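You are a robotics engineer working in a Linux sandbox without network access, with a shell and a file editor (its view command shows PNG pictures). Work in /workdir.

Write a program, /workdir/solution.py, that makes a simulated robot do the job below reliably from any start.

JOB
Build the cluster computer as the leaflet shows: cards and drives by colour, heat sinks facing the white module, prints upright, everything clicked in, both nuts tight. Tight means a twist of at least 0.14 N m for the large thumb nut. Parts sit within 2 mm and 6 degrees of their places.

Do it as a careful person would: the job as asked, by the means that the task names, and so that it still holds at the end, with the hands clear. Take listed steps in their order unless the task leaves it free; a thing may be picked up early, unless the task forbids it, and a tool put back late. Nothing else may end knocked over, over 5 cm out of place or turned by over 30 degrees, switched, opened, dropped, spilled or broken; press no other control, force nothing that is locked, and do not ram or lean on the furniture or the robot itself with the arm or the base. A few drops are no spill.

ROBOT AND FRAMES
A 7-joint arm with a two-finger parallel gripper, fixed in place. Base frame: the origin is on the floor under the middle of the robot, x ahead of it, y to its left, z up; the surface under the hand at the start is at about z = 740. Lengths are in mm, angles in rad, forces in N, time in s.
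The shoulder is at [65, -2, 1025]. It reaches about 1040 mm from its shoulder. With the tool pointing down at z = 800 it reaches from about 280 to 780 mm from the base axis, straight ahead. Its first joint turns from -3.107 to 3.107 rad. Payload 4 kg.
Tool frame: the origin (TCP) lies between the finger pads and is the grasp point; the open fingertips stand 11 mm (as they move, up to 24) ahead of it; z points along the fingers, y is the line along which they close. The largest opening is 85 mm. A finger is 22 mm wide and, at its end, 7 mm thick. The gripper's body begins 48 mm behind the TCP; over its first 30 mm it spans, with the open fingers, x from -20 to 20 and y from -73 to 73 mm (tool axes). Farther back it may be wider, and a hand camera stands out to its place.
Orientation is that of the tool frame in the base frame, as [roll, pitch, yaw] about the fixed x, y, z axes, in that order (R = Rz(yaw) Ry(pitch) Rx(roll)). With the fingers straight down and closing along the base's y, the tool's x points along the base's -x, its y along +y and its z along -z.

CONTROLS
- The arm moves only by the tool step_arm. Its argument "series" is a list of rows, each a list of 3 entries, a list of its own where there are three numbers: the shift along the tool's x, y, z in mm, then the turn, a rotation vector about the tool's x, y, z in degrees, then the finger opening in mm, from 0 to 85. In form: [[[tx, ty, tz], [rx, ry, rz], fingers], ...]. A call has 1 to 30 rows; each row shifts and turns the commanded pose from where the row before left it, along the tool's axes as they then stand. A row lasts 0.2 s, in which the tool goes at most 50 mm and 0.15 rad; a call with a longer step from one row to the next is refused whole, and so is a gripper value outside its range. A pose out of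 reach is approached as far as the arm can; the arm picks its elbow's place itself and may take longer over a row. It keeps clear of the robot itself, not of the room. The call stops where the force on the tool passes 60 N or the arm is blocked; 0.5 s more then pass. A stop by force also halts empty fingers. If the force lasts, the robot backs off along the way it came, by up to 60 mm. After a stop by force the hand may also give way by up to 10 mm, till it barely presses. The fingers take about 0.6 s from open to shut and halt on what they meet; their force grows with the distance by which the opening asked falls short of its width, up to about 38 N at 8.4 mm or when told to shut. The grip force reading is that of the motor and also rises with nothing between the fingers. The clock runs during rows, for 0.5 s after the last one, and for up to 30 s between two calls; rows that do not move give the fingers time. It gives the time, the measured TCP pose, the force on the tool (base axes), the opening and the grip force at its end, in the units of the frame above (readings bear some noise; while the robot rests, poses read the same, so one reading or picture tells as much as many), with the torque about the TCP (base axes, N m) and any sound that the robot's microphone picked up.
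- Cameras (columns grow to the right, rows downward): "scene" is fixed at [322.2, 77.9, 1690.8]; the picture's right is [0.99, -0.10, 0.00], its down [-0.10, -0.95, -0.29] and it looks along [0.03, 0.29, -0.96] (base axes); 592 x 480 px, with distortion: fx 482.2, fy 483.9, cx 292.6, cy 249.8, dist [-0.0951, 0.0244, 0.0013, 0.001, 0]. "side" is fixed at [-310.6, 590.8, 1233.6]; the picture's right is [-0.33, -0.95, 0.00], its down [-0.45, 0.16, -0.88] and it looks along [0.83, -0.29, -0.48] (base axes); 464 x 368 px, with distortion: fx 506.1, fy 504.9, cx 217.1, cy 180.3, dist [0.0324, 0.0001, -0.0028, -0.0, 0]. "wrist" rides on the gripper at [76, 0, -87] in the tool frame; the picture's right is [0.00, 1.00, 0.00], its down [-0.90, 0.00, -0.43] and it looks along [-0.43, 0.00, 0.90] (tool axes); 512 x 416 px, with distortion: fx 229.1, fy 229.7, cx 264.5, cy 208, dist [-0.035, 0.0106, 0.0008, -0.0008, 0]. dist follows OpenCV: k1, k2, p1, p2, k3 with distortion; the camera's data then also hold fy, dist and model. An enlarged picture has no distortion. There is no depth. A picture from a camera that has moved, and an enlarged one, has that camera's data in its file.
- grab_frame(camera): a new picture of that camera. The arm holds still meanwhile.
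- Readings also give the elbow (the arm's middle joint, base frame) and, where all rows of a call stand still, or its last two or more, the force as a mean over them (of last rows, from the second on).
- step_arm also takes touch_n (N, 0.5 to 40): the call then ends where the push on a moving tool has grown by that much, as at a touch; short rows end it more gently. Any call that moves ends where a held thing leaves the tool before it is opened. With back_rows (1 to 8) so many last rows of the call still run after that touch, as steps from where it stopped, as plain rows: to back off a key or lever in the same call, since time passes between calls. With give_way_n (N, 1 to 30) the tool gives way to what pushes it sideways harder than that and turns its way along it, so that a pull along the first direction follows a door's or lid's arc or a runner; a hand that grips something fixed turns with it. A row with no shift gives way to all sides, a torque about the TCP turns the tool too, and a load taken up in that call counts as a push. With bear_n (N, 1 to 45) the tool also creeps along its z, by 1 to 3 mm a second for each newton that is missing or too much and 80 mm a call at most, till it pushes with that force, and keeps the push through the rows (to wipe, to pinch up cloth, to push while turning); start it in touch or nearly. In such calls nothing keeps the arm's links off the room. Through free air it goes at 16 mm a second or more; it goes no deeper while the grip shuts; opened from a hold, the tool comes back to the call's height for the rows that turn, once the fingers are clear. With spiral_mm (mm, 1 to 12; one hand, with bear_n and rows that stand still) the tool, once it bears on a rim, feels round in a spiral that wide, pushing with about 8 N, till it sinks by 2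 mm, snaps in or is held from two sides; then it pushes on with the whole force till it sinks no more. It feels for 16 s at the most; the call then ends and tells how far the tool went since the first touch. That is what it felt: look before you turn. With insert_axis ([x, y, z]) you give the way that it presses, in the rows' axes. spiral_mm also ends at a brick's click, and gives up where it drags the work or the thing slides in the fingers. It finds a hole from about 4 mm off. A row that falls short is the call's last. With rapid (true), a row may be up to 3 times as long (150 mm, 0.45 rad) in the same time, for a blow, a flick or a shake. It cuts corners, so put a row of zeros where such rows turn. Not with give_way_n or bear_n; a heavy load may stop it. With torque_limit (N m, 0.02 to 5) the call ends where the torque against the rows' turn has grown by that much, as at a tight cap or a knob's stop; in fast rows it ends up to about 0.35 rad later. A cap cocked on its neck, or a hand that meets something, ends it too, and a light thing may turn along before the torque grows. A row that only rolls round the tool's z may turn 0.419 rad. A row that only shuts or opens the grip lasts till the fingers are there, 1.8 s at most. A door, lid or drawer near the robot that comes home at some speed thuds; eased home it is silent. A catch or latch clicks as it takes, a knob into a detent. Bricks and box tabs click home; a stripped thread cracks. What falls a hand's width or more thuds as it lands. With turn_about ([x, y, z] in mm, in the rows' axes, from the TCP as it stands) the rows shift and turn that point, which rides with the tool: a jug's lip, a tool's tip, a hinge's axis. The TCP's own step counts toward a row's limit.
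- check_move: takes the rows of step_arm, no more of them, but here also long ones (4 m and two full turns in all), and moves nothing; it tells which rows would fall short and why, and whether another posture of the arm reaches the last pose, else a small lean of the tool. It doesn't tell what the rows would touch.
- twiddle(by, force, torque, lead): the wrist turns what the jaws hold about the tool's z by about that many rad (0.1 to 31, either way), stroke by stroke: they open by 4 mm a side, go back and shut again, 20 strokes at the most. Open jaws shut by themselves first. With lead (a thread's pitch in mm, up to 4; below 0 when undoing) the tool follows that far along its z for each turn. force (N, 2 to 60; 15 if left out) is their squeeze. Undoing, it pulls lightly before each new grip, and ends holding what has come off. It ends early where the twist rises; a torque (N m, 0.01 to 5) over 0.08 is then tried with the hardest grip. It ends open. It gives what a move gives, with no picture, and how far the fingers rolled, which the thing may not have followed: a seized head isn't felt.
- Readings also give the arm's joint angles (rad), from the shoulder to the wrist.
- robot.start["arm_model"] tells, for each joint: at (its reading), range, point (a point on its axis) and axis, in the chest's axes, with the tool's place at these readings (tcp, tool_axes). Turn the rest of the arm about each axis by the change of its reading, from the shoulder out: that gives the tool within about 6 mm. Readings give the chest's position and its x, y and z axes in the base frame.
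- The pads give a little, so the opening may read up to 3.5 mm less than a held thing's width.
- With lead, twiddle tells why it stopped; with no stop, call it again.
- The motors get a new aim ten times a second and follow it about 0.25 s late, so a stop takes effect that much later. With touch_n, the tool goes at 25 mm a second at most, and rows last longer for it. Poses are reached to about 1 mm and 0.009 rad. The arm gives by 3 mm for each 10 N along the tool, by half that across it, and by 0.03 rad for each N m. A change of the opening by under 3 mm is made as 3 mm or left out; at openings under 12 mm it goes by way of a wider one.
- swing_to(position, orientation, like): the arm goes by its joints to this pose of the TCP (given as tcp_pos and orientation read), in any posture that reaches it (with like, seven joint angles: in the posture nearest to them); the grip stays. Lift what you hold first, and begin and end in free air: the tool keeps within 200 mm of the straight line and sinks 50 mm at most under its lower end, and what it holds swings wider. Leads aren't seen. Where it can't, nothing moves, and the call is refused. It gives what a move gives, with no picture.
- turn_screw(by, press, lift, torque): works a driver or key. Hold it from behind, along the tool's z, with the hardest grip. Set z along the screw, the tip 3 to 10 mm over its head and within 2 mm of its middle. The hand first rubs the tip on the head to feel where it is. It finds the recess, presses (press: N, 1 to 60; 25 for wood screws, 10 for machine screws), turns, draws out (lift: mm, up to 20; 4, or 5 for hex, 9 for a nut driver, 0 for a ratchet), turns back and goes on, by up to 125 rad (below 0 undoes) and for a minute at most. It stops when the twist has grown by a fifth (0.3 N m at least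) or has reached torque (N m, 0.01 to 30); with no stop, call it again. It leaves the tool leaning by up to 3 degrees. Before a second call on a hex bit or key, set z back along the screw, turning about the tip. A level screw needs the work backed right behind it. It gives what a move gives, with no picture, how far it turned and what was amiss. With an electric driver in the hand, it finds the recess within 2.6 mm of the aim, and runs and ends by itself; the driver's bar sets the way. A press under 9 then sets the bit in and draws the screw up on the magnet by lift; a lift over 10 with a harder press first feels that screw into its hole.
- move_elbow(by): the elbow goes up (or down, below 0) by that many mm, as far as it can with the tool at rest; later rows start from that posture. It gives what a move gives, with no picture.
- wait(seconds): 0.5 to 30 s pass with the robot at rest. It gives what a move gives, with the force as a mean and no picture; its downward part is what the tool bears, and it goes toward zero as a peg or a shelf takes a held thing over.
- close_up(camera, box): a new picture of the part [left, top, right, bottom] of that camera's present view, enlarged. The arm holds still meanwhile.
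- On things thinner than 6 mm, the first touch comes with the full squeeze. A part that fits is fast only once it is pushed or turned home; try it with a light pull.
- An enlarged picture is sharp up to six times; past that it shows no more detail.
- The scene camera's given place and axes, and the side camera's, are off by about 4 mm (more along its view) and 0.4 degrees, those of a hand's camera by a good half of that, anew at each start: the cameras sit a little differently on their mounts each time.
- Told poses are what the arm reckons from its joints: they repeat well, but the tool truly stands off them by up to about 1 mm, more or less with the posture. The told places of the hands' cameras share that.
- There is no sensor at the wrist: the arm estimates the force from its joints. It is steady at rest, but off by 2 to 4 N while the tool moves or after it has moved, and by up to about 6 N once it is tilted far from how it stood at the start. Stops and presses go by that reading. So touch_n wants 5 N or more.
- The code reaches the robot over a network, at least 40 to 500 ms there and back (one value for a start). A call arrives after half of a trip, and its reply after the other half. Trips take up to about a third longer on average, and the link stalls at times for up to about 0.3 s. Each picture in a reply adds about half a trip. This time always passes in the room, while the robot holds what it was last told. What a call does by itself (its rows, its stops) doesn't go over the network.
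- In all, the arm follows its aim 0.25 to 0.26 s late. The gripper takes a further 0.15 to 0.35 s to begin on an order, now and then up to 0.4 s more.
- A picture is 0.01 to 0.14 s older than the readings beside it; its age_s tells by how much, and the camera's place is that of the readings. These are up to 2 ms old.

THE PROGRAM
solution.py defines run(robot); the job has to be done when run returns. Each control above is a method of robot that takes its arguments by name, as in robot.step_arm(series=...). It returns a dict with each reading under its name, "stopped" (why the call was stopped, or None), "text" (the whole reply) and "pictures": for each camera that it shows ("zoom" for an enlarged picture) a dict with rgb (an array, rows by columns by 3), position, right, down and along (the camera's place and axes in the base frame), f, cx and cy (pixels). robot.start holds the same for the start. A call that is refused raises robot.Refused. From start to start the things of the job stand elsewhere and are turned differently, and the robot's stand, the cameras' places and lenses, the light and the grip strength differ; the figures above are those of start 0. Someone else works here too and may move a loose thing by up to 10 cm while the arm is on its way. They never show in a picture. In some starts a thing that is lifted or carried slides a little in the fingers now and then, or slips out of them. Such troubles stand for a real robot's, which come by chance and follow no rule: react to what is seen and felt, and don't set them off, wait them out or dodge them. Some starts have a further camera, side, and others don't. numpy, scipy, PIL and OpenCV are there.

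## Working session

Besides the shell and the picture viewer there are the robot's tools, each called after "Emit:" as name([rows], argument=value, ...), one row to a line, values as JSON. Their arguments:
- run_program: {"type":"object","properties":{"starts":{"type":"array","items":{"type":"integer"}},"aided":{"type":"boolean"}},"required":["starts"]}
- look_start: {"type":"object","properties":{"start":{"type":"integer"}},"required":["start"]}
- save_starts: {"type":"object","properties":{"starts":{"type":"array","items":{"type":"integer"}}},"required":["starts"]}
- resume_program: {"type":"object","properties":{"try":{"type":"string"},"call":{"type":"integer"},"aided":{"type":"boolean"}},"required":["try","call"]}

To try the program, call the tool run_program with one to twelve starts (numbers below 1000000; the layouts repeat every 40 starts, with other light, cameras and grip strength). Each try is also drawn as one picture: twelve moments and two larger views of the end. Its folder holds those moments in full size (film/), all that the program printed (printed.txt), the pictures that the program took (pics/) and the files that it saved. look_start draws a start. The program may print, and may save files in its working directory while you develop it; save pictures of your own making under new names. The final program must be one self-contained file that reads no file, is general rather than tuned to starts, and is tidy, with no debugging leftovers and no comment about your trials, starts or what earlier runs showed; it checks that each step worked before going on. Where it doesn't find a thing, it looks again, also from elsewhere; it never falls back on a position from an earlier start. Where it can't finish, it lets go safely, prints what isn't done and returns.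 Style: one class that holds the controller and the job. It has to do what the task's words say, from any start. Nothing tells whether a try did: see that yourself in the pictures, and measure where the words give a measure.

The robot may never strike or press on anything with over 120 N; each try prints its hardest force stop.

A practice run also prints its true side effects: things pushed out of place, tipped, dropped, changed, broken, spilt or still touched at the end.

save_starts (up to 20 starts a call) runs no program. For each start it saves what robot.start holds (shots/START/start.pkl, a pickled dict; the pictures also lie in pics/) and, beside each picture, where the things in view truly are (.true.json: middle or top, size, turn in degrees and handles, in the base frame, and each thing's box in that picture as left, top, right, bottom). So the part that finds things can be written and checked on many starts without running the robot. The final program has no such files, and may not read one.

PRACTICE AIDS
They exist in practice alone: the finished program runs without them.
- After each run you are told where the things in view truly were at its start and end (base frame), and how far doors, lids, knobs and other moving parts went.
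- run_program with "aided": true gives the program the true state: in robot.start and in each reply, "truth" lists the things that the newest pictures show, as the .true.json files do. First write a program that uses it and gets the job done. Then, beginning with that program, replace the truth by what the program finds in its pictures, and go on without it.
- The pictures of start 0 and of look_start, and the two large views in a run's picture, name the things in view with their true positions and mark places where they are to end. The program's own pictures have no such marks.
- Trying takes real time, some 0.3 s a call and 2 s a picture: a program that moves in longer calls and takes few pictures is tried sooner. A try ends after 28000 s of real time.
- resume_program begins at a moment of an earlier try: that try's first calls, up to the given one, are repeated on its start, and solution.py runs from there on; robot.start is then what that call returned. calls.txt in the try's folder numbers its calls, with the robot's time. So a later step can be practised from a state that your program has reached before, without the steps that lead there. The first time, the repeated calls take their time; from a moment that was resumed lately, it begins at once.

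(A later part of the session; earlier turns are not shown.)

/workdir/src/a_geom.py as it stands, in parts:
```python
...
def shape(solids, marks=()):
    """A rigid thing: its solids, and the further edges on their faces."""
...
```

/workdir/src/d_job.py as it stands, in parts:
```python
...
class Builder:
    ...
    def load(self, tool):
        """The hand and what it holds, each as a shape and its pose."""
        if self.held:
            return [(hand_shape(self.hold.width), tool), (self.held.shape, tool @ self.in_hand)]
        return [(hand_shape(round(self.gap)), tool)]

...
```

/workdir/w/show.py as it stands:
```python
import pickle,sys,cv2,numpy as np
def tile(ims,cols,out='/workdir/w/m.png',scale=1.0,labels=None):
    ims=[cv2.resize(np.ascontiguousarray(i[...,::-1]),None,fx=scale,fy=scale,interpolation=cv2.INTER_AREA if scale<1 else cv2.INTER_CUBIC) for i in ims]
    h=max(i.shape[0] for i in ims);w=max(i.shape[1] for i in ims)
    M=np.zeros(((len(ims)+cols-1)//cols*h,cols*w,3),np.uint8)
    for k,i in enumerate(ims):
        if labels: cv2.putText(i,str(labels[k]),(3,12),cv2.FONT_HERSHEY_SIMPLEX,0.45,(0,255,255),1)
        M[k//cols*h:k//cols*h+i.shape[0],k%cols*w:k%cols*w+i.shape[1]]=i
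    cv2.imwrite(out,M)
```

```bash
cd /workdir; cat > w/rec.sh <<'EOF'
#!/bin/bash
# the recovery story of a log
grep -E "=====|!!!|DROP|fallen pics|STAGE|straighten|Error|FLIPPED|plan .*" "$1" | awk '/=====/{h=$0; on=0; next} /!!!|DROP/{if(!on){print h}; on=1} on{print}' | sed -E "s/ +/ /g; s/\. / /g; s/\.\]/]/g; s/\.0,/,/g;s/\.0\]/]/g; s/\.0\)/)/g" | cut -c1-${2:-260}
EOF
chmod +x w/rec.sh; w/rec.sh runs/027_start40/log.txt | head -48; w/rec.sh runs/027_start15/log.txt | head -28
```

```text
===== 1 white module
DROP white module row 5
!!! #60 white module: DROPPED
 fallen pics 64-71 9s 0.73 (0.73/0.95) [580 120 751] up [-1 0.06 -0 ] | 0.70 (0.70/0.63) [456 332 760] up [-0.85 0.02 -0.52] | 0.49 (0.49/0.66) [434 27 870] up [0.48 0.88 0.04] TRUE [([579, 120, 751], 90, 177)]
 fallen pics 73-77 4s 0.75 (0.75/0.95) [580 120 752] up [-1 -0 0] | 0.75 (0.75/0.95) [580 120 752] up [1 0 0] | 0.71 (0.71/0.93) [575 116 752] up [ 1 -0 -0.01] TRUE [([579, 120, 751], 90, 177)]
 plan 34 [-11.53 -0 31.97] cost 1.00 gap 44.0 [ -0.2 304.64 763.58 0.81 -0.66 0.88] 6.0s along [ 0.5 0 -0.87] 
===== 2 orange module
!!! #123 orange module: it is not where it was seen
 plan 34 [ 0 0 35.06] cost 0.00 gap 44.0 [ 0.46 549.44 773.79 0 -0 0.47] 0.1s along [ 0 -0 -1] 
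 plan 34 [-0 -0 35.06] cost 0.00 gap 44.0 [ 0.46 550.18 772.62 0 -0 0.5 ] 0.1s along [ 0 0 -1] 
 plan 34 [ 0 0 35.06] cost 0.00 gap 44.0 [ 0.46 549.56 771.59 0 -0 0.5 ] 0.1s along [ 0 -0 -1] 
===== 6 red card
DROP red card row 1
!!! #226 red card: DROPPED
 fallen pics 230-237 20s 0.44 (0.44/0.60) [259 487 813] up [ 0.43 -0.69 0.58] | 0.43 (0.44/0.49) [291 478 792] up [-0.66 0.51 0.55] | 0.43 (0.45/0.47) [290 481 796] up [ 0.66 -0.45 0.6 ] TRUE [([278, 477, 785], 23, -43)]
 fallen pics 239-243 12s 0.37 (0.37/0.55) [260 478 782] up [ 0.57 -0.62 0.54] | 0.37 (0.37/0.61) [259 486 812] up [ 0.4 -0.73 0.56] | 0.37 (0.37/0.54) [272 501 811] up [-0.41 -0.8 0.45] TRUE [([278, 477, 785], 23, -43)]
 fallen pics 246-250 12s 0.46 (0.46/0.66) [289 470 785] up [ 0.17 -0.05 0.98] | 0.43 (0.43/0.64) [286 473 785] up [-0.15 0.04 0.99] | 0.40 (0.40/0.79) [296 466 787] up [ 0.43 -0.01 0.9 ] TRUE [([278, 477, 785], 23, -43)]
 fallen pics 253-257 14s 0.42 (0.42/0.52) [282 508 789] up [-0.26 -0.93 0.25] | 0.41 (0.41/0.63) [289 468 785] up [ 0.21 -0.08 0.97] | 0.41 (0.41/0.65) [279 485 785] up [-0.53 -0.8 0.28] TRUE [([278, 477, 785], 23, -43)]
 fallen pics 260-264 12s 0.39 (0.39/0.69) [294 464 786] up [ 0.41 -0.13 0.9 ] | 0.37 (0.37/0.70) [268 492 796] up [ 0.19 -0.97 0.11] | 0.35 (0.35/0.69) [272 491 810] up [-0.53 0.65 0.55] TRUE [([278, 477, 785], 23, -43)]
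 fallen pics 266-282 33s 0.47 (0.47/0.55) [264 495 824] up [-0.86 -0.04 -0.51] | 0.41 (0.42/0.49) [289 457 840] up [-0.51 -0.27 -0.82] | 0.25 (0.42/0.30) [241 604 850] up [-0.25 -0.97 -0.03] TRUE [([278, 477, 785], 23, -43)]
 fallen pics 284-288 13s 0.39 (0.39/0.78) [262 469 779] up [ 0.29 -0.83 0.47] | 0.38 (0.38/0.74) [269 484 792] up [ 0.32 -0.91 0.25] | 0.38 (0.38/0.64) [277 505 811] up [0.41 0.75 0.52] TRUE [([278, 477, 785], 23, -43)]
 fallen pics 291-295 12s 0.45 (0.45/0.64) [268 486 777] up [-0.84 0.05 0.53] | 0.44 (0.44/0.63) [266 487 780] up [ 0.84 -0.05 0.53] | 0.34 (0.34/0.78) [266 489 812] up [ 0.55 -0.69 0.47] TRUE [([278, 477, 785], 23, -43)]
 fallen pics 297-301 11s 0.07 (0.22/0.16) [203 641 753] up [ 0.99 0.06 -0.13] | 0.07 (0.28/0.12) [203 642 748] up [-0.99 0.02 -0.1 ] | 0.05 (0.26/0.10) [210 578 754] up [ 1 0.09 -0.01] TRUE [([278, 477, 785], 23, -43)]
!!! #301 red card: it is nowhere to be seen
 fallen pics 335-342 17s 0.48 (0.48/0.67) [294 484 780] up [-0.5 -0.54 0.68] | 0.43 (0.48/0.45) [283 497 798] up [0.57 0.26 0.78] | 0.41 (0.41/0.73) [263 483 804] up [ 0.67 -0.69 -0.25] TRUE [([278, 477, 785], 23, -43)]
 fallen pics 344-348 12s 0.46 (0.46/0.76) [289 470 785] up [ 0.16 -0.06 0.99] | 0.43 (0.43/0.73) [294 464 786] up [ 0.41 -0.09 0.91] | 0.40 (0.40/0.52) [265 486 817] up [-0.3 -0.91 0.29] TRUE [([278, 477, 785], 23, -43)]
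 fallen pics 351-355 11s 0.40 (0.40/0.79) [263 474 783] up [-0.47 0.81 0.35] | 0.39 (0.39/0.64) [291 493 780] up [0.01 0.71 0.71] | 0.38 (0.38/0.64) [289 491 780] up [-0.04 -0.73 0.68] TRUE [([278, 477, 785], 23, -43)]
 fallen pics 358-362 12s 0.43 (0.43/0.83) [268 494 792] up [-0.81 0.55 0.2 ] | 0.42 (0.42/0.77) [264 490 794] up [-0.48 -0.86 0.15] | 0.42 (0.42/0.81) [266 492 794] up [ 0.8 -0.56 0.22] TRUE [([278, 477, 785], 23, -43)]
 fallen pics 364-380 31s 0.45 (0.45/0.65) [282 475 798] up [ 0.15 -0.08 0.99] | 0.44 (0.44/0.84) [280 471 786] up [-0.14 -0.15 0.98] | 0.42 (0.42/0.50) [277 485 822] up [ 0.58 0.04 -0.81] TRUE [([278, 477, 785], 23, -43)]
 fallen pics 382-386 13s 0.37 (0.37/0.71) [295 465 787] up [ 0.43 -0.04 0.9 ] | 0.37 (0.37/0.58) [272 470 783] up [ 0.62 -0.6 0.51] | 0.36 (0.36/0.51) [297 463 792] up [ 0.52 -0.02 0.85] TRUE [([278, 477, 785], 23, -43)]
 fallen pics 389-393 13s 0.39 (0.39/0.75) [262 486 795] up [ 0.28 -0.94 0.19] | 0.38 (0.38/0.74) [292 467 785] up [-0.42 0.06 0.91] | 0.36 (0.36/0.59) [264 485 796] up [ 0.43 -0.9 0.02] TRUE [([278, 477, 785], 23, -43)]
 fallen pics 395-399 13s 0.37 (0.37/0.74) [265 490 805] up [0.55 0.52 0.65] | 0.37 (0.37/0.61) [257 485 815] up [-0.56 0.79 0.22] | 0.35 (0.35/0.62) [283 487 789] up [ 0.19 -0.03 0.98] TRUE [([278, 477, 785], 23, -43)]
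 fallen pics 402-406 13s 0.41 (0.41/0.54) [293 486 776] up [-0.52 -0.49 0.7 ] | 0.40 (0.40/0.70) [286 491 783] up [-0.45 -0.71 0.55] | 0.40 (0.40/0.53) [295 487 778] up [0.5 0.52 0.69] TRUE [([278, 477, 785], 23, -43)]
!!! #406 red card: it is nowhere to be seen
 fallen pics 412-419 23s 0.43 (0.43/0.71) [266 491 804] up [0.58 0.51 0.64] | 0.42 (0.42/0.71) [269 490 801] up [-0.29 -0.95 -0.11] | 0.40 (0.40/0.74) [274 493 800] up [-0.38 0.63 0.68] TRUE [([278, 477, 785], 23, -43)]
 fallen pics 421-425 12s 0.40 (0.40/0.49) [276 483 787] up [-0.53 -0.82 0.21] | 0.38 (0.38/0.56) [274 502 810] up [-0.38 -0.77 0.51] | 0.38 (0.38/0.54) [264 491 809] up [0.15 0.84 0.51] TRUE [([278, 477, 785], 23, -43)]
 fallen pics 428-432 12s 0.38 (0.38/0.78) [262 480 789] up [-0.29 -0.89 0.34] | 0.37 (0.38/0.49) [273 473 836] up [ 0.21 -0.32 -0.92] | 0.37 (0.37/0.58) [301 459 796] up [ 0.78 -0.08 0.63] TRUE [([278, 477, 785], 23, -43)]
 fallen pics 435-439 12s 0.40 (0.40/0.60) [254 483 802] up [-0.06 -1 -0.05] | 0.39 (0.39/0.54) [269 498 822] up [0.55 0.83 0.04] | 0.39 (0.39/0.64) [267 492 802] up [ 0.2 -0.98 -0.01] TRUE [([278, 477, 785], 23, -43)]
 fallen pics 442-446 8s 0.47 (0.47/0.62) [290 468 787] up [ 0.29 -0.07 0.95] | 0.43 (0.43/0.67) [295 470 797] up [-0.27 -0.1 0.96] | 0.40 (0.40/0.57) [287 472 794] up [-0.05 0.02 1 ] TRUE [([278, 477, 785], 23, -43)]
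 fallen pics 448-464 32s 0.47 (0.47/0.51) [310 461 824] up [0.98 0.21 0.04] | 0.44 (0.44/0.53) [264 493 830] up [-0.75 0.01 -0.66] | 0.39 (0.39/0.74) [256 485 808] up [-0.91 -0.36 0.21] TRUE [([278, 477, 785], 23, -43)]
 fallen pics 466-470 9s 0.47 (0.47/0.73) [290 467 786] up [ 0.26 -0.09 0.96] | 0.45 (0.45/0.79) [263 488 795] up [0.7 0.65 0.27] | 0.40 (0.40/0.74) [266 492 795] up [ 0.69 -0.71 0.17] TRUE [([278, 477, 785], 23, -43)]
 fallen pics 472-476 10s 0.38 (0.38/0.71) [265 475 787] up [ 0.65 -0.64 0.4 ] | 0.37 (0.37/0.54) [269 482 782] up [-0.53 0.66 0.53] | 0.36 (0.36/0.70) [285 493 786] up [-0.37 -0.63 0.69] TRUE [([278, 477, 785], 23, -43)]
 fallen pics 479-483 10s 0.39 (0.39/0.73) [267 491 801] up [ 0.2 -0.98 0.02] | 0.38 (0.38/0.61) [264 487 783] up [ 0.73 -0.2 0.65] | 0.35 (0.35/0.80) [269 490 807] up [-0.63 0.61 0.47] TRUE [([278, 477, 785], 23, -43)]
 fallen pics 486-490 10s 0.45 (0.45/0.63) [291 466 784] up [ 0.31 -0.09 0.95] | 0.45 (0.45/0.72) [294 464 786] up [ 0.42 -0.09 0.9 ] | 0.45 (0.45/0.73) [291 466 785] up [-0.42 0.09 0.9 ] TRUE [([278, 477, 785], 23, -43)]
!!! #490 red card: it is nowhere to be seen
 fallen pics 524-531 17s 0.46 (0.46/0.68) [266 496 809] up [0.55 0.58 0.59] | 0.46 (0.46/0.71) [266 492 807] up [-0.56 -0.59 0.59] | 0.41 (0.41/0.49) [297 467 787] up [ 0.37 -0.48 0.8 ] TRUE [([278, 477, 785], 23, -43)]
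 fallen pics 533-537 12s 0.39 (0.39/0.75) [266 487 803] up [-0.57 -0.51 0.65] | 0.39 (0.39/0.74) [266 491 804] up [0.56 0.51 0.65] | 0.38 (0.38/0.68) [258 487 807] up [-0.52 0.73 0.44] TRUE [([278, 477, 785], 23, -43)]
 fallen pics 540-544 12s 0.47 (0.47/0.71) [278 481 781] up [-0.29 -0.2 0.94] | 0.45 (0.45/0.61) [291 466 786] up [ 0.32 -0.09 0.94] | 0.43 (0.43/0.70) [275 484 782] up [0.28 0.21 0.94] TRUE [([278, 477, 785], 23, -43)]
===== 3 guide
DROP guide row 1
!!! #100 guide: DROPPED
 fallen pics 104-111 10s 0.81 (0.81/0.99) [544 239 752] up [ 0 -0.96 -0.29] | 0.79 (0.79/0.99) [544 239 752] up [ 0 -0.96 0.28] | 0.45 (0.45/0.84) [581 365 769] up [-0.21 -0.02 0.98] TRUE [([543, 239, 752], 73, -10), ([579, 366, 760], 0, 12)]
 fallen pics 113-117 9s 0.76 (0.76/0.96) [544 239 753] up [-0 -0.96 0.3 ] | 0.75 (0.75/0.96) [544 239 753] up [ 0 -0.95 -0.3 ] | 0.56 (0.56/0.96) [544 239 753] up [-0 0.95 -0.3 ] TRUE [([543, 239, 752], 73, -10), ([579, 366, 760], 0, 12)]
 plan 41 [ 34.19 -20.59 20.5 ] cost 1.00 gap 51 [ 0.45 687.09 772.35 0.1 0.59 -0.72] 18.9s along [ 0.5 0.87 -0 ] STAGE [435 -90 794] up [-1 0 0] lean 60
!!! #142 guide: it slipped out of the fingers
 fallen pics 146-153 15s 0.81 (0.81/0.97) [516 247 751] up [-0.01 -0.98 0.19] | 0.80 (0.80/0.96) [516 247 751] up [ 0.01 -0.98 -0.22] | 0.45 (0.50/0.54) [475 68 823] up [-0.97 0.11 0.23] TRUE [([516, 247, 751], 75, 1), ([579, 366, 760], 0, 12)]
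 fallen pics 155-159 14s 0.76 (0.76/0.95) [517 247 752] up [-0 -0.97 0.25] | 0.75 (0.75/0.95) [517 247 752] up [ 0 -0.97 -0.25] | 0.59 (0.59/0.95) [517 247 752] up [-0 0.97 -0.25] TRUE [([516, 247, 751], 75, 1), ([579, 366, 760], 0, 12)]
 plan 41 [ -3.81 -20.59 20.5 ] cost 1.00 gap 51 [ 0.49 692.94 771.82 0.03 0.57 2.61] 17.1s along [ 0.5 0.87 -0 ] STAGE [ 631 -110 794] up [-1 0 0] lean 60
 fallen pics 174-178 11s 0.76 (0.76/0.99) [ 632 -109 795] up [-1 -0 -0] | 0.75 (0.75/0.99) [ 632 -109 795] up [ 1 -0 0] | 0.69 (0.69/0.99) [ 632 -109 795] up [ 1 0 -0] TRUE [([631, -109, 794], 90, -68), ([631, -110, 818], 91, -145), ([579, 366, 760], 0, 12)]
 plan 12 [-12.1 -0 44.96] cost 1.00 gap 22.0 [ -0.7 433.7 806.84 1.02 -0.27 1.31] 18.1s along [ 0.5 0 -0.87] 
===== 7 yellow card
DROP yellow card row 3
!!! #259 yellow card: DROPPED
 fallen pics 263-270 14s 0.46 (0.46/0.85) [460 336 804] up [-0.95 -0.03 -0.3 ] | 0.41 (0.41/0.88) [463 336 799] up [ 0.98 0.2 -0.04] | 0.39 (0.44/0.44) [467 312 827] up [ 0.22 0.07 -0.97] TRUE [([461, 324, 777], 46, -79)]
 fallen pics 272-276 13s 0.34 (0.34/0.85) [470 337 798] up [0.62 0.7 0.36] | 0.30 (0.30/0.53) [456 317 825] up [ 0.4 -0.24 -0.89] | 0.29 (0.29/0.73) [459 325 810] up [-0.52 0.11 -0.84] TRUE [([461, 324, 777], 46, -79)]
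 fallen pics 279-283 11s 0.33 (0.33/0.82) [455 325 804] up [ 0.67 -0.43 -0.61] | 0.31 (0.31/0.71) [464 331 806] up [ 0.84 0.1 -0.53] | 0.31 (0.31/0.79) [470 337 797] up [0.62 0.74 0.26] TRUE [([461, 324, 777], 46, -79)]
 fallen pics 286-290 12s 0.32 (0.32/0.69) [449 314 783] up [ 0.76 -0.64 0.11] | 0.31 (0.31/0.73) [469 332 816] up [ 0.78 0.27 -0.56] | 0.30 (0.30/0.60) [461 330 813] up [ 0.8 -0.15 -0.58] TRUE [([461, 324, 777], 46, -79)]
 fallen pics 293-297 11s 0.37 (0.37/0.71) [463 333 801] up [-0.39 -0.85 0.36] | 0.36 (0.36/0.76) [465 335 797] up [0.59 0.73 0.36] | 0.35 (0.35/0.59) [468 339 806] up [0.27 0.94 0.18] TRUE [([461, 324, 777], 46, -79)]
 fallen pics 299-315 33s 0.61 (0.61/0.50) [502 110 803] up [-0.39 0.89 0.23] | 0.52 (0.52/0.56) [513 119 828] up [ 0.48 -0.84 0.26] | 0.43 (0.49/0.44) [463 304 783] up [0.15 0 0.99] TRUE [([461, 324, 777], 46, -79)]
 fallen pics 317-321 15s 0.41 (0.42/0.49) [498 138 772] up [-0.11 -0.99 0.1 ] | 0.38 (0.40/0.48) [498 140 774] up [0.24 0.97 0.08] | 0.37 (0.37/0.50) [501 135 773] up [-0.17 -0.99 -0.04] TRUE [([461, 324, 777], 46, -79)]
 fallen pics 324-328 10s 0.46 (0.46/0.50) [497 146 774] up [-0.12 -0.97 0.22] | 0.45 (0.45/0.50) [497 142 775] up [0.12 0.97 0.22] | 0.45 (0.48/0.46) [433 136 868] up [-0.17 -0.85 -0.49] TRUE [([461, 324, 777], 46, -79)]
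 fallen pics 330-334 11s 0.36 (0.36/0.72) [459 334 804] up [-0.89 0.13 -0.45] | 0.31 (0.31/0.80) [466 337 802] up [0.49 0.81 0.33] | 0.29 (0.29/0.71) [458 330 811] up [-0.7 0.2 -0.69] TRUE [([461, 324, 777], 46, -79)]
 fallen pics 337-341 11s 0.39 (0.39/0.79) [470 338 798] up [0.23 0.92 0.32] | 0.34 (0.34/0.69) [461 334 802] up [-0.93 0.05 -0.36] | 0.34 (0.34/0.79) [459 292 775] up [-0.52 0.26 0.81] TRUE [([461, 324, 777], 46, -79)]
!!! #341 yellow card: it is nowhere to be seen
 fallen pics 377-384 13s 0.57 (0.57/0.92) [457 329 783] up [-0.83 -0.09 0.55] | 0.40 (0.40/0.71) [478 337 792] up [0.17 0.9 0.4 ] | 0.40 (0.40/0.55) [438 334 800] up [-0.42 0.85 0.31] TRUE [([461, 324, 777], 46, -79)]
 fallen pics 386-390 12s 0.33 (0.33/0.71) [459 333 805] up [-0.88 0.17 -0.43] | 0.33 (0.33/0.74) [450 315 783] up [ 0.68 -0.71 0.18] | 0.29 (0.29/0.54) [461 322 820] up [-0.34 0.05 -0.94] TRUE [([461, 324, 777], 46, -79)]
```

```bash
cd /workdir; w/rec.sh runs/027_start40/log.txt 210 | grep -A22 "10 pillar"; sed -n '/===== 10 pillar/,/===== 12/p' runs/027_start40/log.txt | grep -E "sight miss|feel pic|spiral|STOP|fit\[sight" | sed -E "s/ +/ /g" | cut -c1-170 | head -30; grep "== saved" runs/027_start40/log.txt | cut -c1-60 | sed -n '1,3p;8,24p'
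```

```text
===== 10 pillar
DROP pillar row 2
!!! #882 pillar: DROPPED
 fallen pics 886-893 11s 0.66 (0.66/0.80) [440 386 784] up [ 0.97 -0.01 0.25] | 0.62 (0.62/0.87) [418 410 805] up [0.31 0.05 0.95] | 0.59 (0.59/0.90) [433 382 756] up [0.96 0 0.27] TRUE [([458, 511, 777], 0, -3
 fallen pics 895-899 9s 0.59 (0.59/0.61) [461 337 809] up [0.24 0 0.97] | 0.58 (0.58/0.87) [400 331 802] up [ 0.99 -0 0.15] | 0.56 (0.56/0.95) [388 341 799] up [0.99 0 0.14] TRUE [([458, 511, 777], 0, -36), ([5
 fallen pics 902-906 11s 0.51 (0.51/0.96) [381 347 804] up [1 0.01 0.06] | 0.51 (0.51/0.77) [447 383 789] up [ 0.99 -0.04 0.17] | 0.50 (0.50/0.93) [460 371 799] up [ 0.33 -0 0.94] TRUE [([458, 511, 777], 0, -36
 fallen pics 909-913 12s 0.53 (0.53/0.79) [409 413 790] up [0.97 0.02 0.26] | 0.52 (0.52/0.86) [439 390 787] up [0.98 0.01 0.17] | 0.49 (0.49/0.87) [431 395 794] up [ 0.96 -0.01 0.3 ] TRUE [([458, 511, 777], 0,
 fallen pics 915-919 10s 0.55 (0.55/0.70) [423 399 797] up [0.96 0.01 0.27] | 0.54 (0.60/0.54) [412 401 819] up [0.49 0.01 0.87] | 0.53 (0.53/0.92) [371 352 806] up [0.27 0.1 0.96] TRUE [([458, 511, 777], 0, -3
 plan 12 [-0 -0 78.2] cost 0.00 gap 22.0 [ 0.82 464.66 848.62 -0.18 -0.16 1.75] 3.2s along [ 0 0 -1] 
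!!! #921 pillar: it is not where it was seen
 fallen pics 925-932 13s 0.68 (0.68/1.00) [459 511 778] up [ 0 -0.01 1 ] | 0.55 (0.55/0.79) [408 413 789] up [0.97 0.04 0.25] | 0.54 (0.54/0.67) [460 372 789] up [ 1 -0 -0.05] TRUE [([458, 511, 777], 0, -36), (
 fallen pics 934-938 7s 0.73 (0.73/0.99) [459 511 778] up [0 0 1] | 0.73 (0.73/0.99) [459 511 778] up [ 0 -0 1] | 0.73 (0.73/0.99) [459 511 778] up [-0 -0 1] TRUE [([458, 511, 777], 0, -36), ([517, 504, 785], 0
 plan 12 [ 0 0 78.2] cost 0.00 gap 22.0 [ 0.91 647.48 818.99 -0 -0 1.79] 0.3s along [ 0 -0 -1] 
!!! #953 pillar: it would not go into its seat
 fallen pics 962-966 11s 0.75 (0.75/0.99) [459 512 778] up [0 0 1] | 0.74 (0.74/1.00) [459 512 778] up [0 0 1] | 0.55 (0.55/0.81) [459 512 785] up [-0 0 1] TRUE [([458, 512, 777], 0, -46), ([459, 510, 808], 1, 
 plan 12 [-0 -0 78.2] cost 0.00 gap 22.0 [ 0.91 648.77 818.87 -0 -0 1.81] 0.2s along [ 0 0 -1] 
!!! #987 pillar: it would not go into its seat
===== 12 plate
!!! #1043 plate: it would not go into its seat
!!! #1053 plate: it would not go into its seat
!!! #1065 plate: it would not go into its seat
 fallen pics 1075-1079 14s 0.77 (0.77/1.00) [361 217 754] up [-0 -0 1] | 0.77 (0.77/1.00) [361 217 754] up [0 0 1] | 0.60 (0.60/0.94) [365 222 754] up [-0 -0.03 1 ] TRUE [([361, 217, 754], 0, -39), ([360, 216, 
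 plan 58 [-0 -0 14.22] cost 0.00 gap 68.0 [ 0.62 372.19 766.25 0 0 1.85] 1.2s along [ 0 0 -1] 
 feel pic946 sup 0.73 wide 0.77 n 44 in hand [ 0.19 -0.36 0.44 -0.07 -0.3 0. ] 
 fit[sight] pic946 step [-0.99 -0.07 -0.1 0.13 -0.08 -0.07] sup 0.59 n 495 at [403.6 372. 739.9 -37.6 0.2]
 sight miss [ 1.17 -0.34 111.13 -0.14 -0.13 0.22]
 feel pic949 sup 0.74 wide 0.74 n 45 in hand [ 0.23 -0.41 0.48 -0.09 -0.28 0. ] 
 fit[sight] pic949 step [-0.35 -0.09 -0.08 0.09 -0.07 -0.06] sup 0.56 n 409 at [403.5 372. 739.9 -37.6 0.1]
 sight miss [ 0.5 -0.27 91.56 -0.05 -0.13 0.22]
 #950 move [331.8 427.1 817.4 172.6 0.1] miss [ -0.95 0.16 -60.48 0.03 -0.02 0.05] {'touch_n': 8.0} F [-0.3, -0.6, 0.5] gap 11.6 t=2550.6 STOP
 feel pic951 sup 0.74 wide 0.78 n 45 in hand [ 0.26 -0.36 0.53 -0.01 -0.32 0. ] 
 fit[sight] pic951 step [-0.66 -0.2 -0. 0.06 -0.03 0.13] sup 0.54 n 248 at [404.1 372.3 740. -37.4 0.1]
 sight miss [ 0.09 -0.6 51.01 -0.1 -0.22 0.06]
 #952 move [332.7 427.3 877.9 172.6 0.1] miss [ 3.04 -2.43 3.6 -0.73 -1.41 -0.31] {'bear_n': 10, 'spiral_mm': 3.0} F [-0.8, 0.1, -0.6] gap 11.2 t=2560.5 STOP
 feel pic953 sup 0.76 wide 0.76 n 39 in hand [ 0.37 -0.28 0.65 0.06 0.08 0. ] 
 fit[sight] pic953 step [ 0.89 0.9 -0.17 0.05 -0.02 0.22] sup 0.52 n 228 at [402.9 371.7 739.9 -37.3 0.1]
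 sight miss [-0.36 -0.28 47.49 -0.91 1.48 0.2 ]
 feel pic956 sup 0.66 wide 0.65 n 34 in hand [ 0.33 -0.28 0.59 0.03 0.12 0. ] 
 #958 move [458.5 512.2 809. 154.7 0.4] miss [-0.14 0.65 -9.3 -0. 0.11 -0. ] {'touch_n': 8.0} F [-0.3, -0.7, 1.4] gap 11.2 t=2569.4 STOP
 feel pic974 sup 0.75 wide 0.75 n 38 in hand [ 0.35 -0.13 -0.17 0.01 0.19 0. ] 
 fit[sight] pic974 step [-0.42 -1.06 0.04 -0.09 0.05 0.34] sup 0.54 n 441 at [403.1 371.3 740.1 -37.1 0.1]
 sight miss [ -0.68 1.69 109.77 0.12 -0.17 -0.67]
 feel pic977 sup 0.75 wide 0.75 n 38 in hand [ 0.33 -0.25 -0.21 -0.03 0.18 0. ] 
 fit[sight] pic977 step [-0.2 -0.43 0.02 -0.04 0.02 0.11] sup 0.53 n 380 at [403. 371.4 740.1 -37.1 0. ]
 sight miss [ 0.03 0.63 92.08 0. -0.14 -0.1 ]
 feel pic979 sup 0.75 wide 0.75 n 39 in hand [ 0.33 -0.23 -0.21 -0. 0.19 0. ] 
 fit[sight] pic979 step [-0.24 -0. 0.03 -0.06 0.04 0.03] sup 0.52 n 379 at [402.9 371.6 740.1 -37.1 0.1]
 sight miss [-0.3 -0.77 92.36 0.09 -0.16 -0.1 ]
 feel pic981 sup 0.76 wide 0.75 n 39 in hand [ 0.32 -0.22 -0.22 0. 0.21 0. ] 
 fit[sight] pic981 step [-0.14 -0.32 0.02 -0.02 0.02 0.06] sup 0.53 n 384 at [402.9 371.3 740.1 -37.1 0. ]
 sight miss [ 0.04 0.65 91.82 0.01 -0.13 -0.12]
 feel pic983 sup 0.75 wide 0.76 n 39 in hand [ 0.36 -0.25 -0.18 0.01 0.14 0. ] 
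 fit[sight] pic983 step [ 0.07 0.21 -0.02 -0.07 0.05 0.03] sup 0.52 n 385 at [403.1 371.6 740. -37.1 0.1]
== saved 0 at call 29 t=45.0 real 85 cpu 28 joints [0.323, 0
== saved 1 at call 52 t=107.9 real 163 cpu 31 joints [0.925,
== saved c60 at call 60 t=123.0 real 179 cpu 31 joints [0.33
== saved 5 at call 199 t=373.3 real 564 cpu 59 joints [0.606
== saved 6 at call 218 t=399.5 real 603 cpu 62 joints [0.819
== saved c226 at call 226 t=412.1 real 619 cpu 62 joints [1.
== saved c301 at call 301 t=683.7 real 1003 cpu 203 joints [
== saved c406 at call 406 t=1010.9 real 1443 cpu 348 joints 
== saved c490 at call 490 t=1325.3 real 1802 cpu 491 joints 
== saved c603 at call 603 t=1678.5 real 2178 cpu 646 joints 
== saved 7 at call 732 t=2039.2 real 2595 cpu 783 joints [0.
== saved 8 at call 758 t=2078.6 real 2651 cpu 785 joints [0.
== saved c760 at call 760 t=2081.1 real 2653 cpu 786 joints 
== saved 9 at call 844 t=2282.1 real 2930 cpu 848 joints [0.
== saved 10 at call 873 t=2323.7 real 3022 cpu 852 joints [0
== saved c882 at call 882 t=2337.5 real 3035 cpu 853 joints 
== saved c921 at call 921 t=2477.3 real 3209 cpu 912 joints 
== saved c953 at call 953 t=2560.5 real 3330 cpu 935 joints 
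== saved c987 at call 987 t=2639.1 real 3470 cpu 950 joints 
== saved 11 at call 1004 t=2669.3 real 3546 cpu 954 joints [
```

```bash
cd /workdir/w; cat > ov.py <<'EOF'
import sys,cv2,numpy as np,glob,pickle
from show import tile
# ov.py size cols run:n,n,n ...
size=int(sys.argv[1]); ims=[];L=[]
for a in sys.argv[3:]:
    d,ns=a.split(':')
    for n in ns.split(','):
        raw=n.endswith('r'); n=int(n.rstrip('r')); im=None if raw else cv2.imread(f'/workdir/runs/{d}/ov/{n:03d}.jpg')
        im=np.clip(pickle.load(open(f'/workdir/runs/{d}/views/{n:03d}.pkl','rb'))['rgb']*1.25,0,255).astype(np.uint8) if im is None else im[...,::-1]
        s=size/max(im.shape[:2]); ims.append(cv2.resize(im,None,fx=s,fy=s,interpolation=cv2.INTER_AREA)); L.append(n)
tile(ims,int(sys.argv[2]),labels=L)
EOF
python3 ov.py 380 3 027_start40:246,248,250 027_start15:272,274,276
```

```text
(no output)
```

View /workdir/w/m.png

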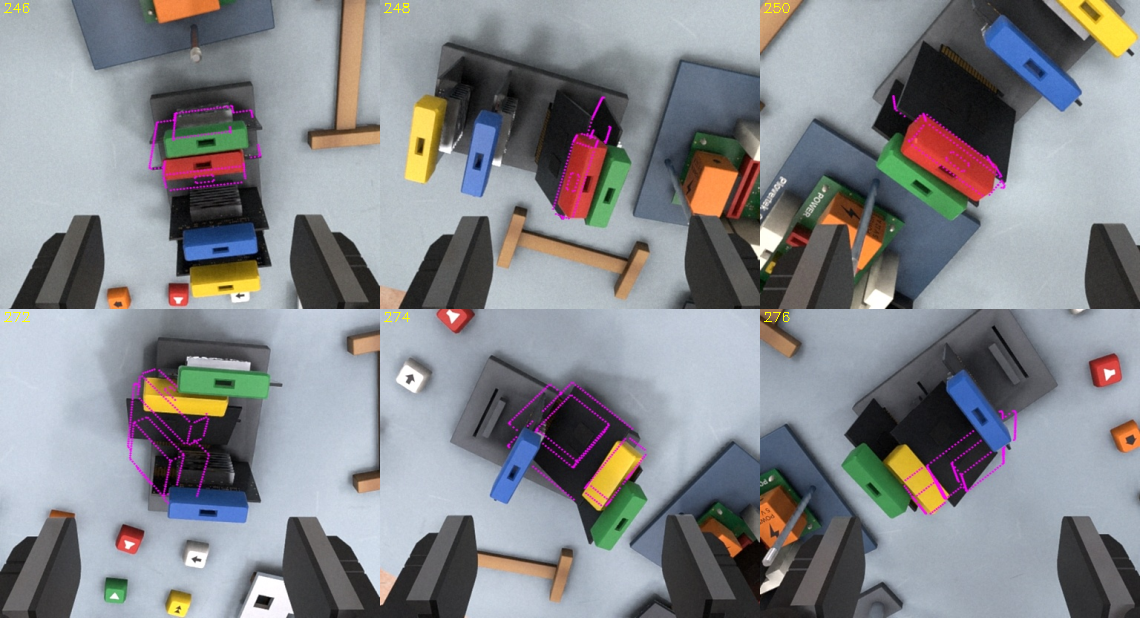

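```bash
cd /workdir; sed -n '/===== 2 orange/,/===== 3/p' runs/027_start40/log.txt | grep -vE "search|saved" | sed -E "s/ +/ /g; s/, gap.*t=/ t=/" | cut -c1-150 | tail -42; sed -n '/===== 12 plate/,/1053/p' runs/027_start40/log.txt | grep -E "sight miss|feel pic|spiral|STOP|fit\[sight" | sed -E "s/ +/ /g" | cut -c1-150 | head -14
```

```text
 #136 move [552. 246.3 826.6 55.4 0.1] miss [ 0.42 0.46 -0.04 -0.02 0.04 -0.17] F [-0.3, -0.2, 1.4] gap 43.9 t=262.5 
 confirm pic137 step [ -0.28 -0.12 -0.86 0.02 -0.01 179.91] sup 0.79 match 0.91 n 73 at [ 552. 246. 735.7 -124.7 0.1]
 #138 move [ 552. 246. 800.7 -124.7 0.1] miss [-0.52 0.28 -0.9 0.2 -0.16 0.37] F [0.3, 0.3, 0.3] gap 43.9 t=268.3 
 #139 move [ 552. 246. 770.7 -125.1 0.4] miss [ 0.65 -0.16 0.9 -0. 0.06 -0. ] {'touch_n': 8.0} F [0.7, -0.8, 0.5] gap 43.9 t=270.3 
 confirm pic140 step [ 0.39 -1.04 -0.27 0. 0.01 0.07] sup 0.77 match 0.75 n 75 at [ 551. 246.3 735.4 -124.6 0.1]
 #141 move [ 551.5 245.4 770.3 -125.1 0.2] miss [-0.22 -0.31 -0.16 0.09 -0.07 -0.02] F [0.6, -0.8, 0.7] gap 34.0 t=272.5 
 #142 move [ 551.8 245.4 785.4 -125.1 0.4] miss [-0.11 0.42 -0. -0. 0. -0. ] F [0.6, 0.6, -1.3] gap 34.0 t=273.6 
 #143 move [351.6 413. 894.9 -37.3 0.1] miss [ 0.29 -0.28 -0.72 -0.09 -0.15 0.03] F [0.5, 0.4, 0.7] gap 34.0 t=277.3 
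 feel pic144 sup 0.65 wide 0.68 n 40 in hand [ 0.06 -0.22 -0.31 0. -0.17 0. ] 
 fit[sight] pic144 step [-0.17 -0.74 -0.11 0. -0.02 -0.31] sup 0.72 n 366 at [403.8 371.8 739.9 -37.6 0. ]
 sight miss [ 0.72 0.83 102.77 -0.1 0.13 0.24]
 #145 move [350.9 412.8 870.8 -37.6 0.2] miss [ 0.33 -0. -0.08 -0.09 -0.14 -0.11] F [-0.7, 0.7, 0.9] gap 34.0 t=278.9 
 #146 move [351. 412.8 802. -37.5 0.3] miss [ 0.06 0.46 0.25 -0. 0.11 -0.06] {'touch_n': 8.0} F [-0.2, -0.5, 0.1] gap 34.0 t=282.3 
 feel pic147 sup 0.69 wide 0.70 n 42 in hand [ 0.05 -0.29 -0.31 0.03 -0.17 -0.01] 
 fit[sight] pic147 step [ 0.04 -0.88 -0.02 -0. -0. -0.04] sup 0.72 n 91 at [403.7 371.5 740. -37.5 0. ]
 sight miss [-0.03 -0.28 8.58 -0.18 0.11 0.05]
 #148 says stopped in row 4: touch
 #148 move [350.6 412.3 783.7 -37.4 0.3] miss [-0.52 -0.95 -9.77 0.06 -0. 0.01] {'touch_n': 8.0} F [-1.2, -0.1, 1.6] gap 34.0 t=284.3 STOP
 feel pic149 sup 0.73 wide 0.74 n 42 in hand [-0.33 -0.23 -0.29 0.03 0.21 -0.03] 
 fit[sight] pic149 step [-0.16 -0.44 0.01 -0. 0. -0.05] sup 0.75 n 79 at [403.5 371.6 740. -37.5 0. ]
 sight miss [-0.1 0.66 0.56 -0.14 0.49 0.09]
 #150 says stopped in row 8: touch
 #150 move [350.9 413.2 777.4 -37.4 0.3] miss [ -0.07 -0.28 -16.08 0.02 0.11 0.04] {'touch_n': 21} F [-0.6, -0.9, 3.3] gap 34.0 t=287.2 STOP
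 feel pic151 sup 0.72 wide 0.75 n 41 in hand [-0.29 -0.23 -0.28 0.04 0.16 -0.04] 
 fit[sight] pic151 step [-0.04 -0.18 0.01 -0. 0. -0.02] sup 0.77 n 78 at [403.6 371.6 740. -37.5 0. ]
 sight miss [-0.08 0.8 0.54 -0.14 0.41 0.06]
 #152 move [351. 413.3 793.6 -37.4 0.3] miss [-0.48 0.45 0.19 0.01 0.08 0.03] F [-0.3, -0.4, 2.0] gap 39.9 t=289.6 
 #153 move [350.4 413.3 838.4 -37.4 0.2] miss [ 0.34 -0.31 -0. 0.06 0. -0. ] F [0.4, -0.3, 1.1] gap 39.6 t=290.9 
 fit[height_in_seat] pic154 step [-0.25 -0.64 0.15 0.56 -0.09 -0.27] sup 0.76 n 71 at [350.3 412.7 758.4 -37.7 0.5]
 height in seat 0.7 clicked False
 #155 move [350.5 412.4 839.7 -37.5 0. ] miss [ 0.76 -0.11 0.32 -0.09 -0.17 -0.07] F [0.0, -0.4, 1.4] gap 0.0 t=292.7 
 #156 says stopped in row 8: touch
 #156 move [350.5 412.4 803.7 -37.5 0. ] miss [-0.55 -0.49 -5.98 0.03 0.23 -0.07] {'touch_n': 8.0} F [0.3, -0.1, 1.4] gap 0.0 t=295.3 STOP
 #157 says stopped in row 10: touch
 #157 move [350.4 413.1 790.6 -37.4 0.2] miss [ -0.05 -0.17 -19. 0.06 -0. 0. ] {'touch_n': 30} F [-0.3, -0.5, 1.5] gap 0.0 t=297.9 STOP
 #158 says stopped in row 11: touch
 #158 move [350.4 413.3 787.6 -37.4 0.2] miss [ 0.27 0.2 -22. 0.34 -0.23 0.06] {'touch_n': 40} F [-0.6, -0.4, 3.9] gap 0.0 t=301.1 STOP
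 #159 move [350.3 412.9 824.6 -37.5 0.4] miss [-0.01 1.03 0.79 -0.11 0.11 -0.06] F [-0.3, 0.2, -0.1] gap 0.0 t=302.0 
 #160 move [349.6 412. 848.8 -37.4 0.3] miss [-0.28 -0.68 -0.1 -0. -0. 0. ] F [0.4, -0.8, 0.4] gap 39.9 t=303.2 
 fit[height_in_seat] pic161 step [-0.52 0.19 0.59 -0.15 0.18 -0.08] sup 0.80 n 74 at [350.2 412.9 758.3 -37.6 0.2]
 height in seat 0.6 clicked False
===== 3 guide
 feel pic1036 sup 0.72 wide 0.72 n 281 in hand [ 0.13 -0.53 -0.6 -0.08 0.34 -0.09] 
 fit[sight] pic1036 step [-0.29 0.69 -0. 0. -0. -0.1 ] sup 0.73 n 48 at [402.8 371.1 740. -37. 0. ]
 sight miss [ 0.93 -0.9 41.66 0.1 0.2 -0.06]
 feel pic1039 sup 0.74 wide 0.75 n 291 in hand [ 0.22 -0.37 -0.61 -0.03 0.14 -0.08] 
 fit[sight] pic1039 step [-0.35 0.39 -0. 0.01 0. -0.03] sup 0.75 n 66 at [403. 370.9 740. -37. 0. ]
 sight miss [ 0.29 -0.3 17.71 0.1 0.04 -0.04]
 #1040 move [402.5 371.2 828.9 143. 0.1] miss [ -0.31 0.44 -21.72 0.02 0.02 0.01] {'touch_n': 8.0} F [-1.0, -0.3, 1.2] gap 58.1 t=2715.2 STOP
 feel pic1041 sup 0.76 wide 0.76 n 297 in hand [ 0.21 -0.39 -0.57 -0.09 0.08 -0.02] 
 fit[sight] pic1041 step [-0.04 0.38 -0.03 0.01 -0.01 -0.01] sup 0.75 n 65 at [402.7 370.8 740. -37. 0. ]
 sight miss [ 0.06 -0.96 12.22 0.18 -0.05 -0. ]
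 #1042 move [402.9 371.5 850.3 143. 0.2] miss [-1.38 -2.25 -0.18 -1.52 0.25 1.2 ] {'bear_n': 10, 'spiral_mm': 3.0} F [0.5, 2.4, 0.0] gap 58.1 t=2725.4
 feel pic1043 sup 0.78 wide 0.78 n 303 in hand [ 0.34 -0.46 -0.37 -0.25 0.28 0.5 ] 
 fit[sight] pic1043 step [-1.16 0.75 -0.03 0.01 0.01 -0.25] sup 0.75 n 66 at [403.3 369.7 740. -37.3 0. ]
 sight miss [-0.37 0.27 12.45 -1.14 -0.17 -0.47]
```

```bash
cd /workdir/w; python3 ov.py 400 3 027_start40:137,953r,1036,1041,1043,1053; grep -h "height in seat" ../runs/02[3-5]_*/log.txt | awk '{print $6}' | sort | uniq -c; for d in ../runs/02[3-5]_*; do awk -v d=$d '/=====/{if(last!=""&&name~/backplane|module|card|drive/&&last~/False/)print d,name,last; name=$0; last=""} /height in seat/{last=$0}' $d/log.txt; done
```

```text
    157 False
    205 True
../runs/025_start283 ===== 2 orange module     height in seat -0.0 clicked False
```

View /workdir/w/m.png

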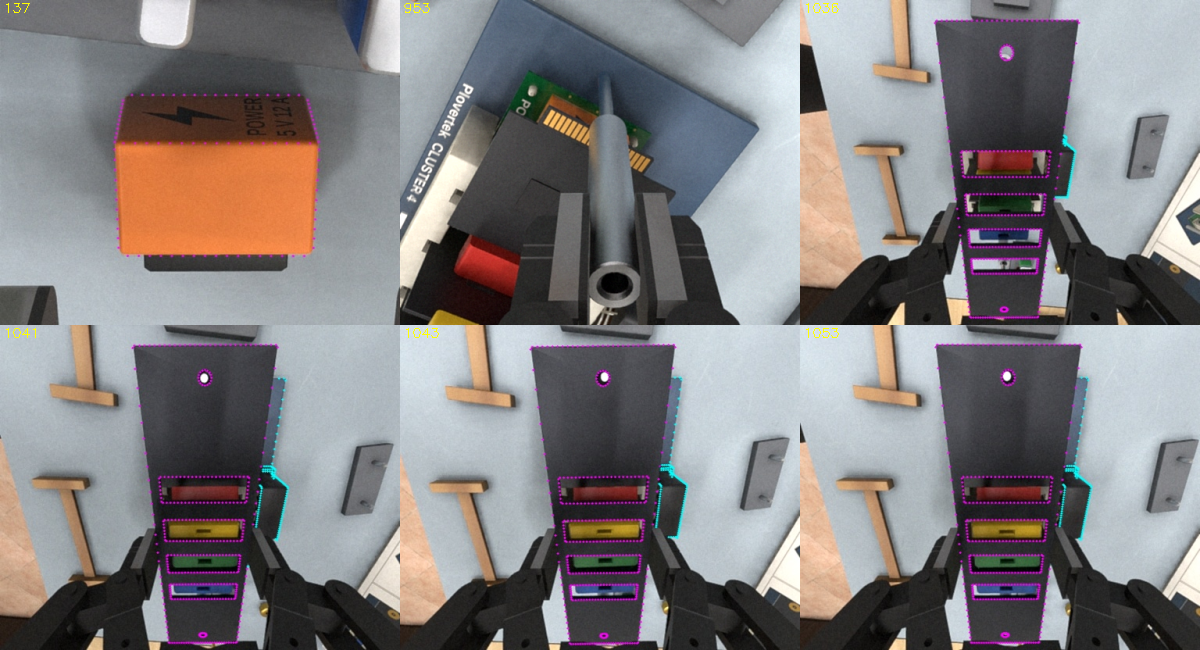

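```bash
cd /workdir; sed -n '/===== 6 red/,/===== 7/p' runs/027_start40/log.txt | grep -vE "search|saved" | sed -E "s/ +/ /g; s/, gap.*t=/ t=/" | cut -c1-170 | tail -48 | grep -v "move.*F.*t=[0-9.]* $"
```

```text
 fallen pics 699-703 11s 0.36 (0.36/0.67) [266. 464. 783.] up [ 0.44 -0.68 0.58] | 0.36 (0.36/0.77) [265. 489. 810.] up [ 0.66 -0.46 0.6 ] | 0.36 (0.36/0.62) [265. 490. 8
 plan 44 [-0. -0. 83.31] cost 0.00 gap 54.0 [ 1.31 590.85 828.75 -0.29 0.23 1.17] 0.6s along [ 0. 0. -1.] 
 confirm pic705 step [ 1.78 1.25 -0.99 0.6 -0.13 1.11] sup 0.54 match 0.99 n 69 at [300.4 456.1 750.6 -36.1 21.1]
 confirm pic707 step [ 1.34 0.19 -0.73 0.16 0.06 -0.55] sup 0.67 match 0.35 n 73 at [301.7 455.3 750.4 -36.7 21. ]
 feel pic711 sup 0.57 wide 0.59 n 110 in hand [ 0.76 -0.21 -1.27 0.02 0.96 -0.23] 
 fins pic711 side -1.0 ripple 0.004 
 feel pic713 sup 0.53 wide 0.56 n 102 in hand [ 0.66 -0.01 -1.28 0.18 1.16 -0.21] 
 fit[sight] pic713 step [-0.3 0.57 -0.01 -0.05 -0.01 -0.19] sup 0.45 n 353 at [403.3 371.7 740. -37.8 0. ]
 sight miss [ 0.35 0.26 99.67 0.43 -0.06 0.39]
 feel pic716 sup 0.59 wide 0.58 n 113 in hand [ 0.71 -0.12 -1.25 0.24 1.23 -0.19] 
 fit[sight] pic716 step [ 0.31 0.99 -0.04 -0.01 0. 0.01] sup 0.45 n 202 at [404.1 372. 740. -37.7 0. ]
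 sight miss [-0.85 -0.01 23.59 0.04 -0.04 -0.06]
 feel pic718 sup 0.52 wide 0.57 n 94 in hand [ 0.72 -0.41 -1.15 0.12 1.03 -0.13] 
 fit[sight] pic718 step [-0.01 0.28 -0.15 -0.01 0.03 0.01] sup 0.47 n 212 at [403.8 372. 739.9 -37.7 0. ]
 sight miss [-0.14 -0.33 24.77 -0.06 0.15 -0.01]
 #719 says stopped in row 7: touch
 #719 move [372.1 395.7 836.6 142.4 1.2] miss [ 0.46 0.52 -9.67 0.02 -0.12 0.03] {'touch_n': 8.0} F [-0.2, 0.4, 1.3] gap 44.6 t=2020.0 STOP
 feel pic720 sup 0.54 wide 0.64 n 71 in hand [ 2.29 -0.02 -4.67 0.56 3.46 -0.08] SLID
 fit[sight] pic720 step [-0.33 0.2 -0.11 0. 0.02 -0.03] sup 0.42 n 158 at [403.6 372.2 739.9 -37.7 0. ]
 sight miss [ 5.21 0.53 -2.02 0.4 -2.27 0.09]
 #721 says stopped in row 9: touch
 #721 move [372.3 396.3 829.9 142.4 1.2] miss [ -4.99 1.54 -11.59 -0.37 -0.01 0.04] {'touch_n': 21} F [-0.5, -1.6, 1.0] gap 43.9 t=2023.6 STOP
 feel pic722 sup 0.53 wide 0.61 n 61 in hand [ 5.39 0.09 -6.54 0.35 0.77 -0.09] SLID
 fit[sight] pic722 step [ 0.03 0.4 -0.13 -0.01 0.02 -0.05] sup 0.50 n 200 at [403.9 372.3 739.9 -37.8 0. ]
 sight miss [ 8.75 1.9 -8.92 0.57 0.53 0.11]
 fit[height_in_seat] pic725 step [-0.06 -0.03 -0.72 0.09 0.53 0.36] sup 0.52 n 82 at [381.1 392.4 750.8 -37.3 1.3]
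 height in seat -9.8 clicked False
 fit[height_in_seat] pic732 step [-0.11 0.28 1.75 -0.69 0.18 0.24] sup 0.52 n 83 at [373. 396.3 762.3 -37.5 0.7]
 height in seat 1.8 clicked False
===== 7 yellow card
```

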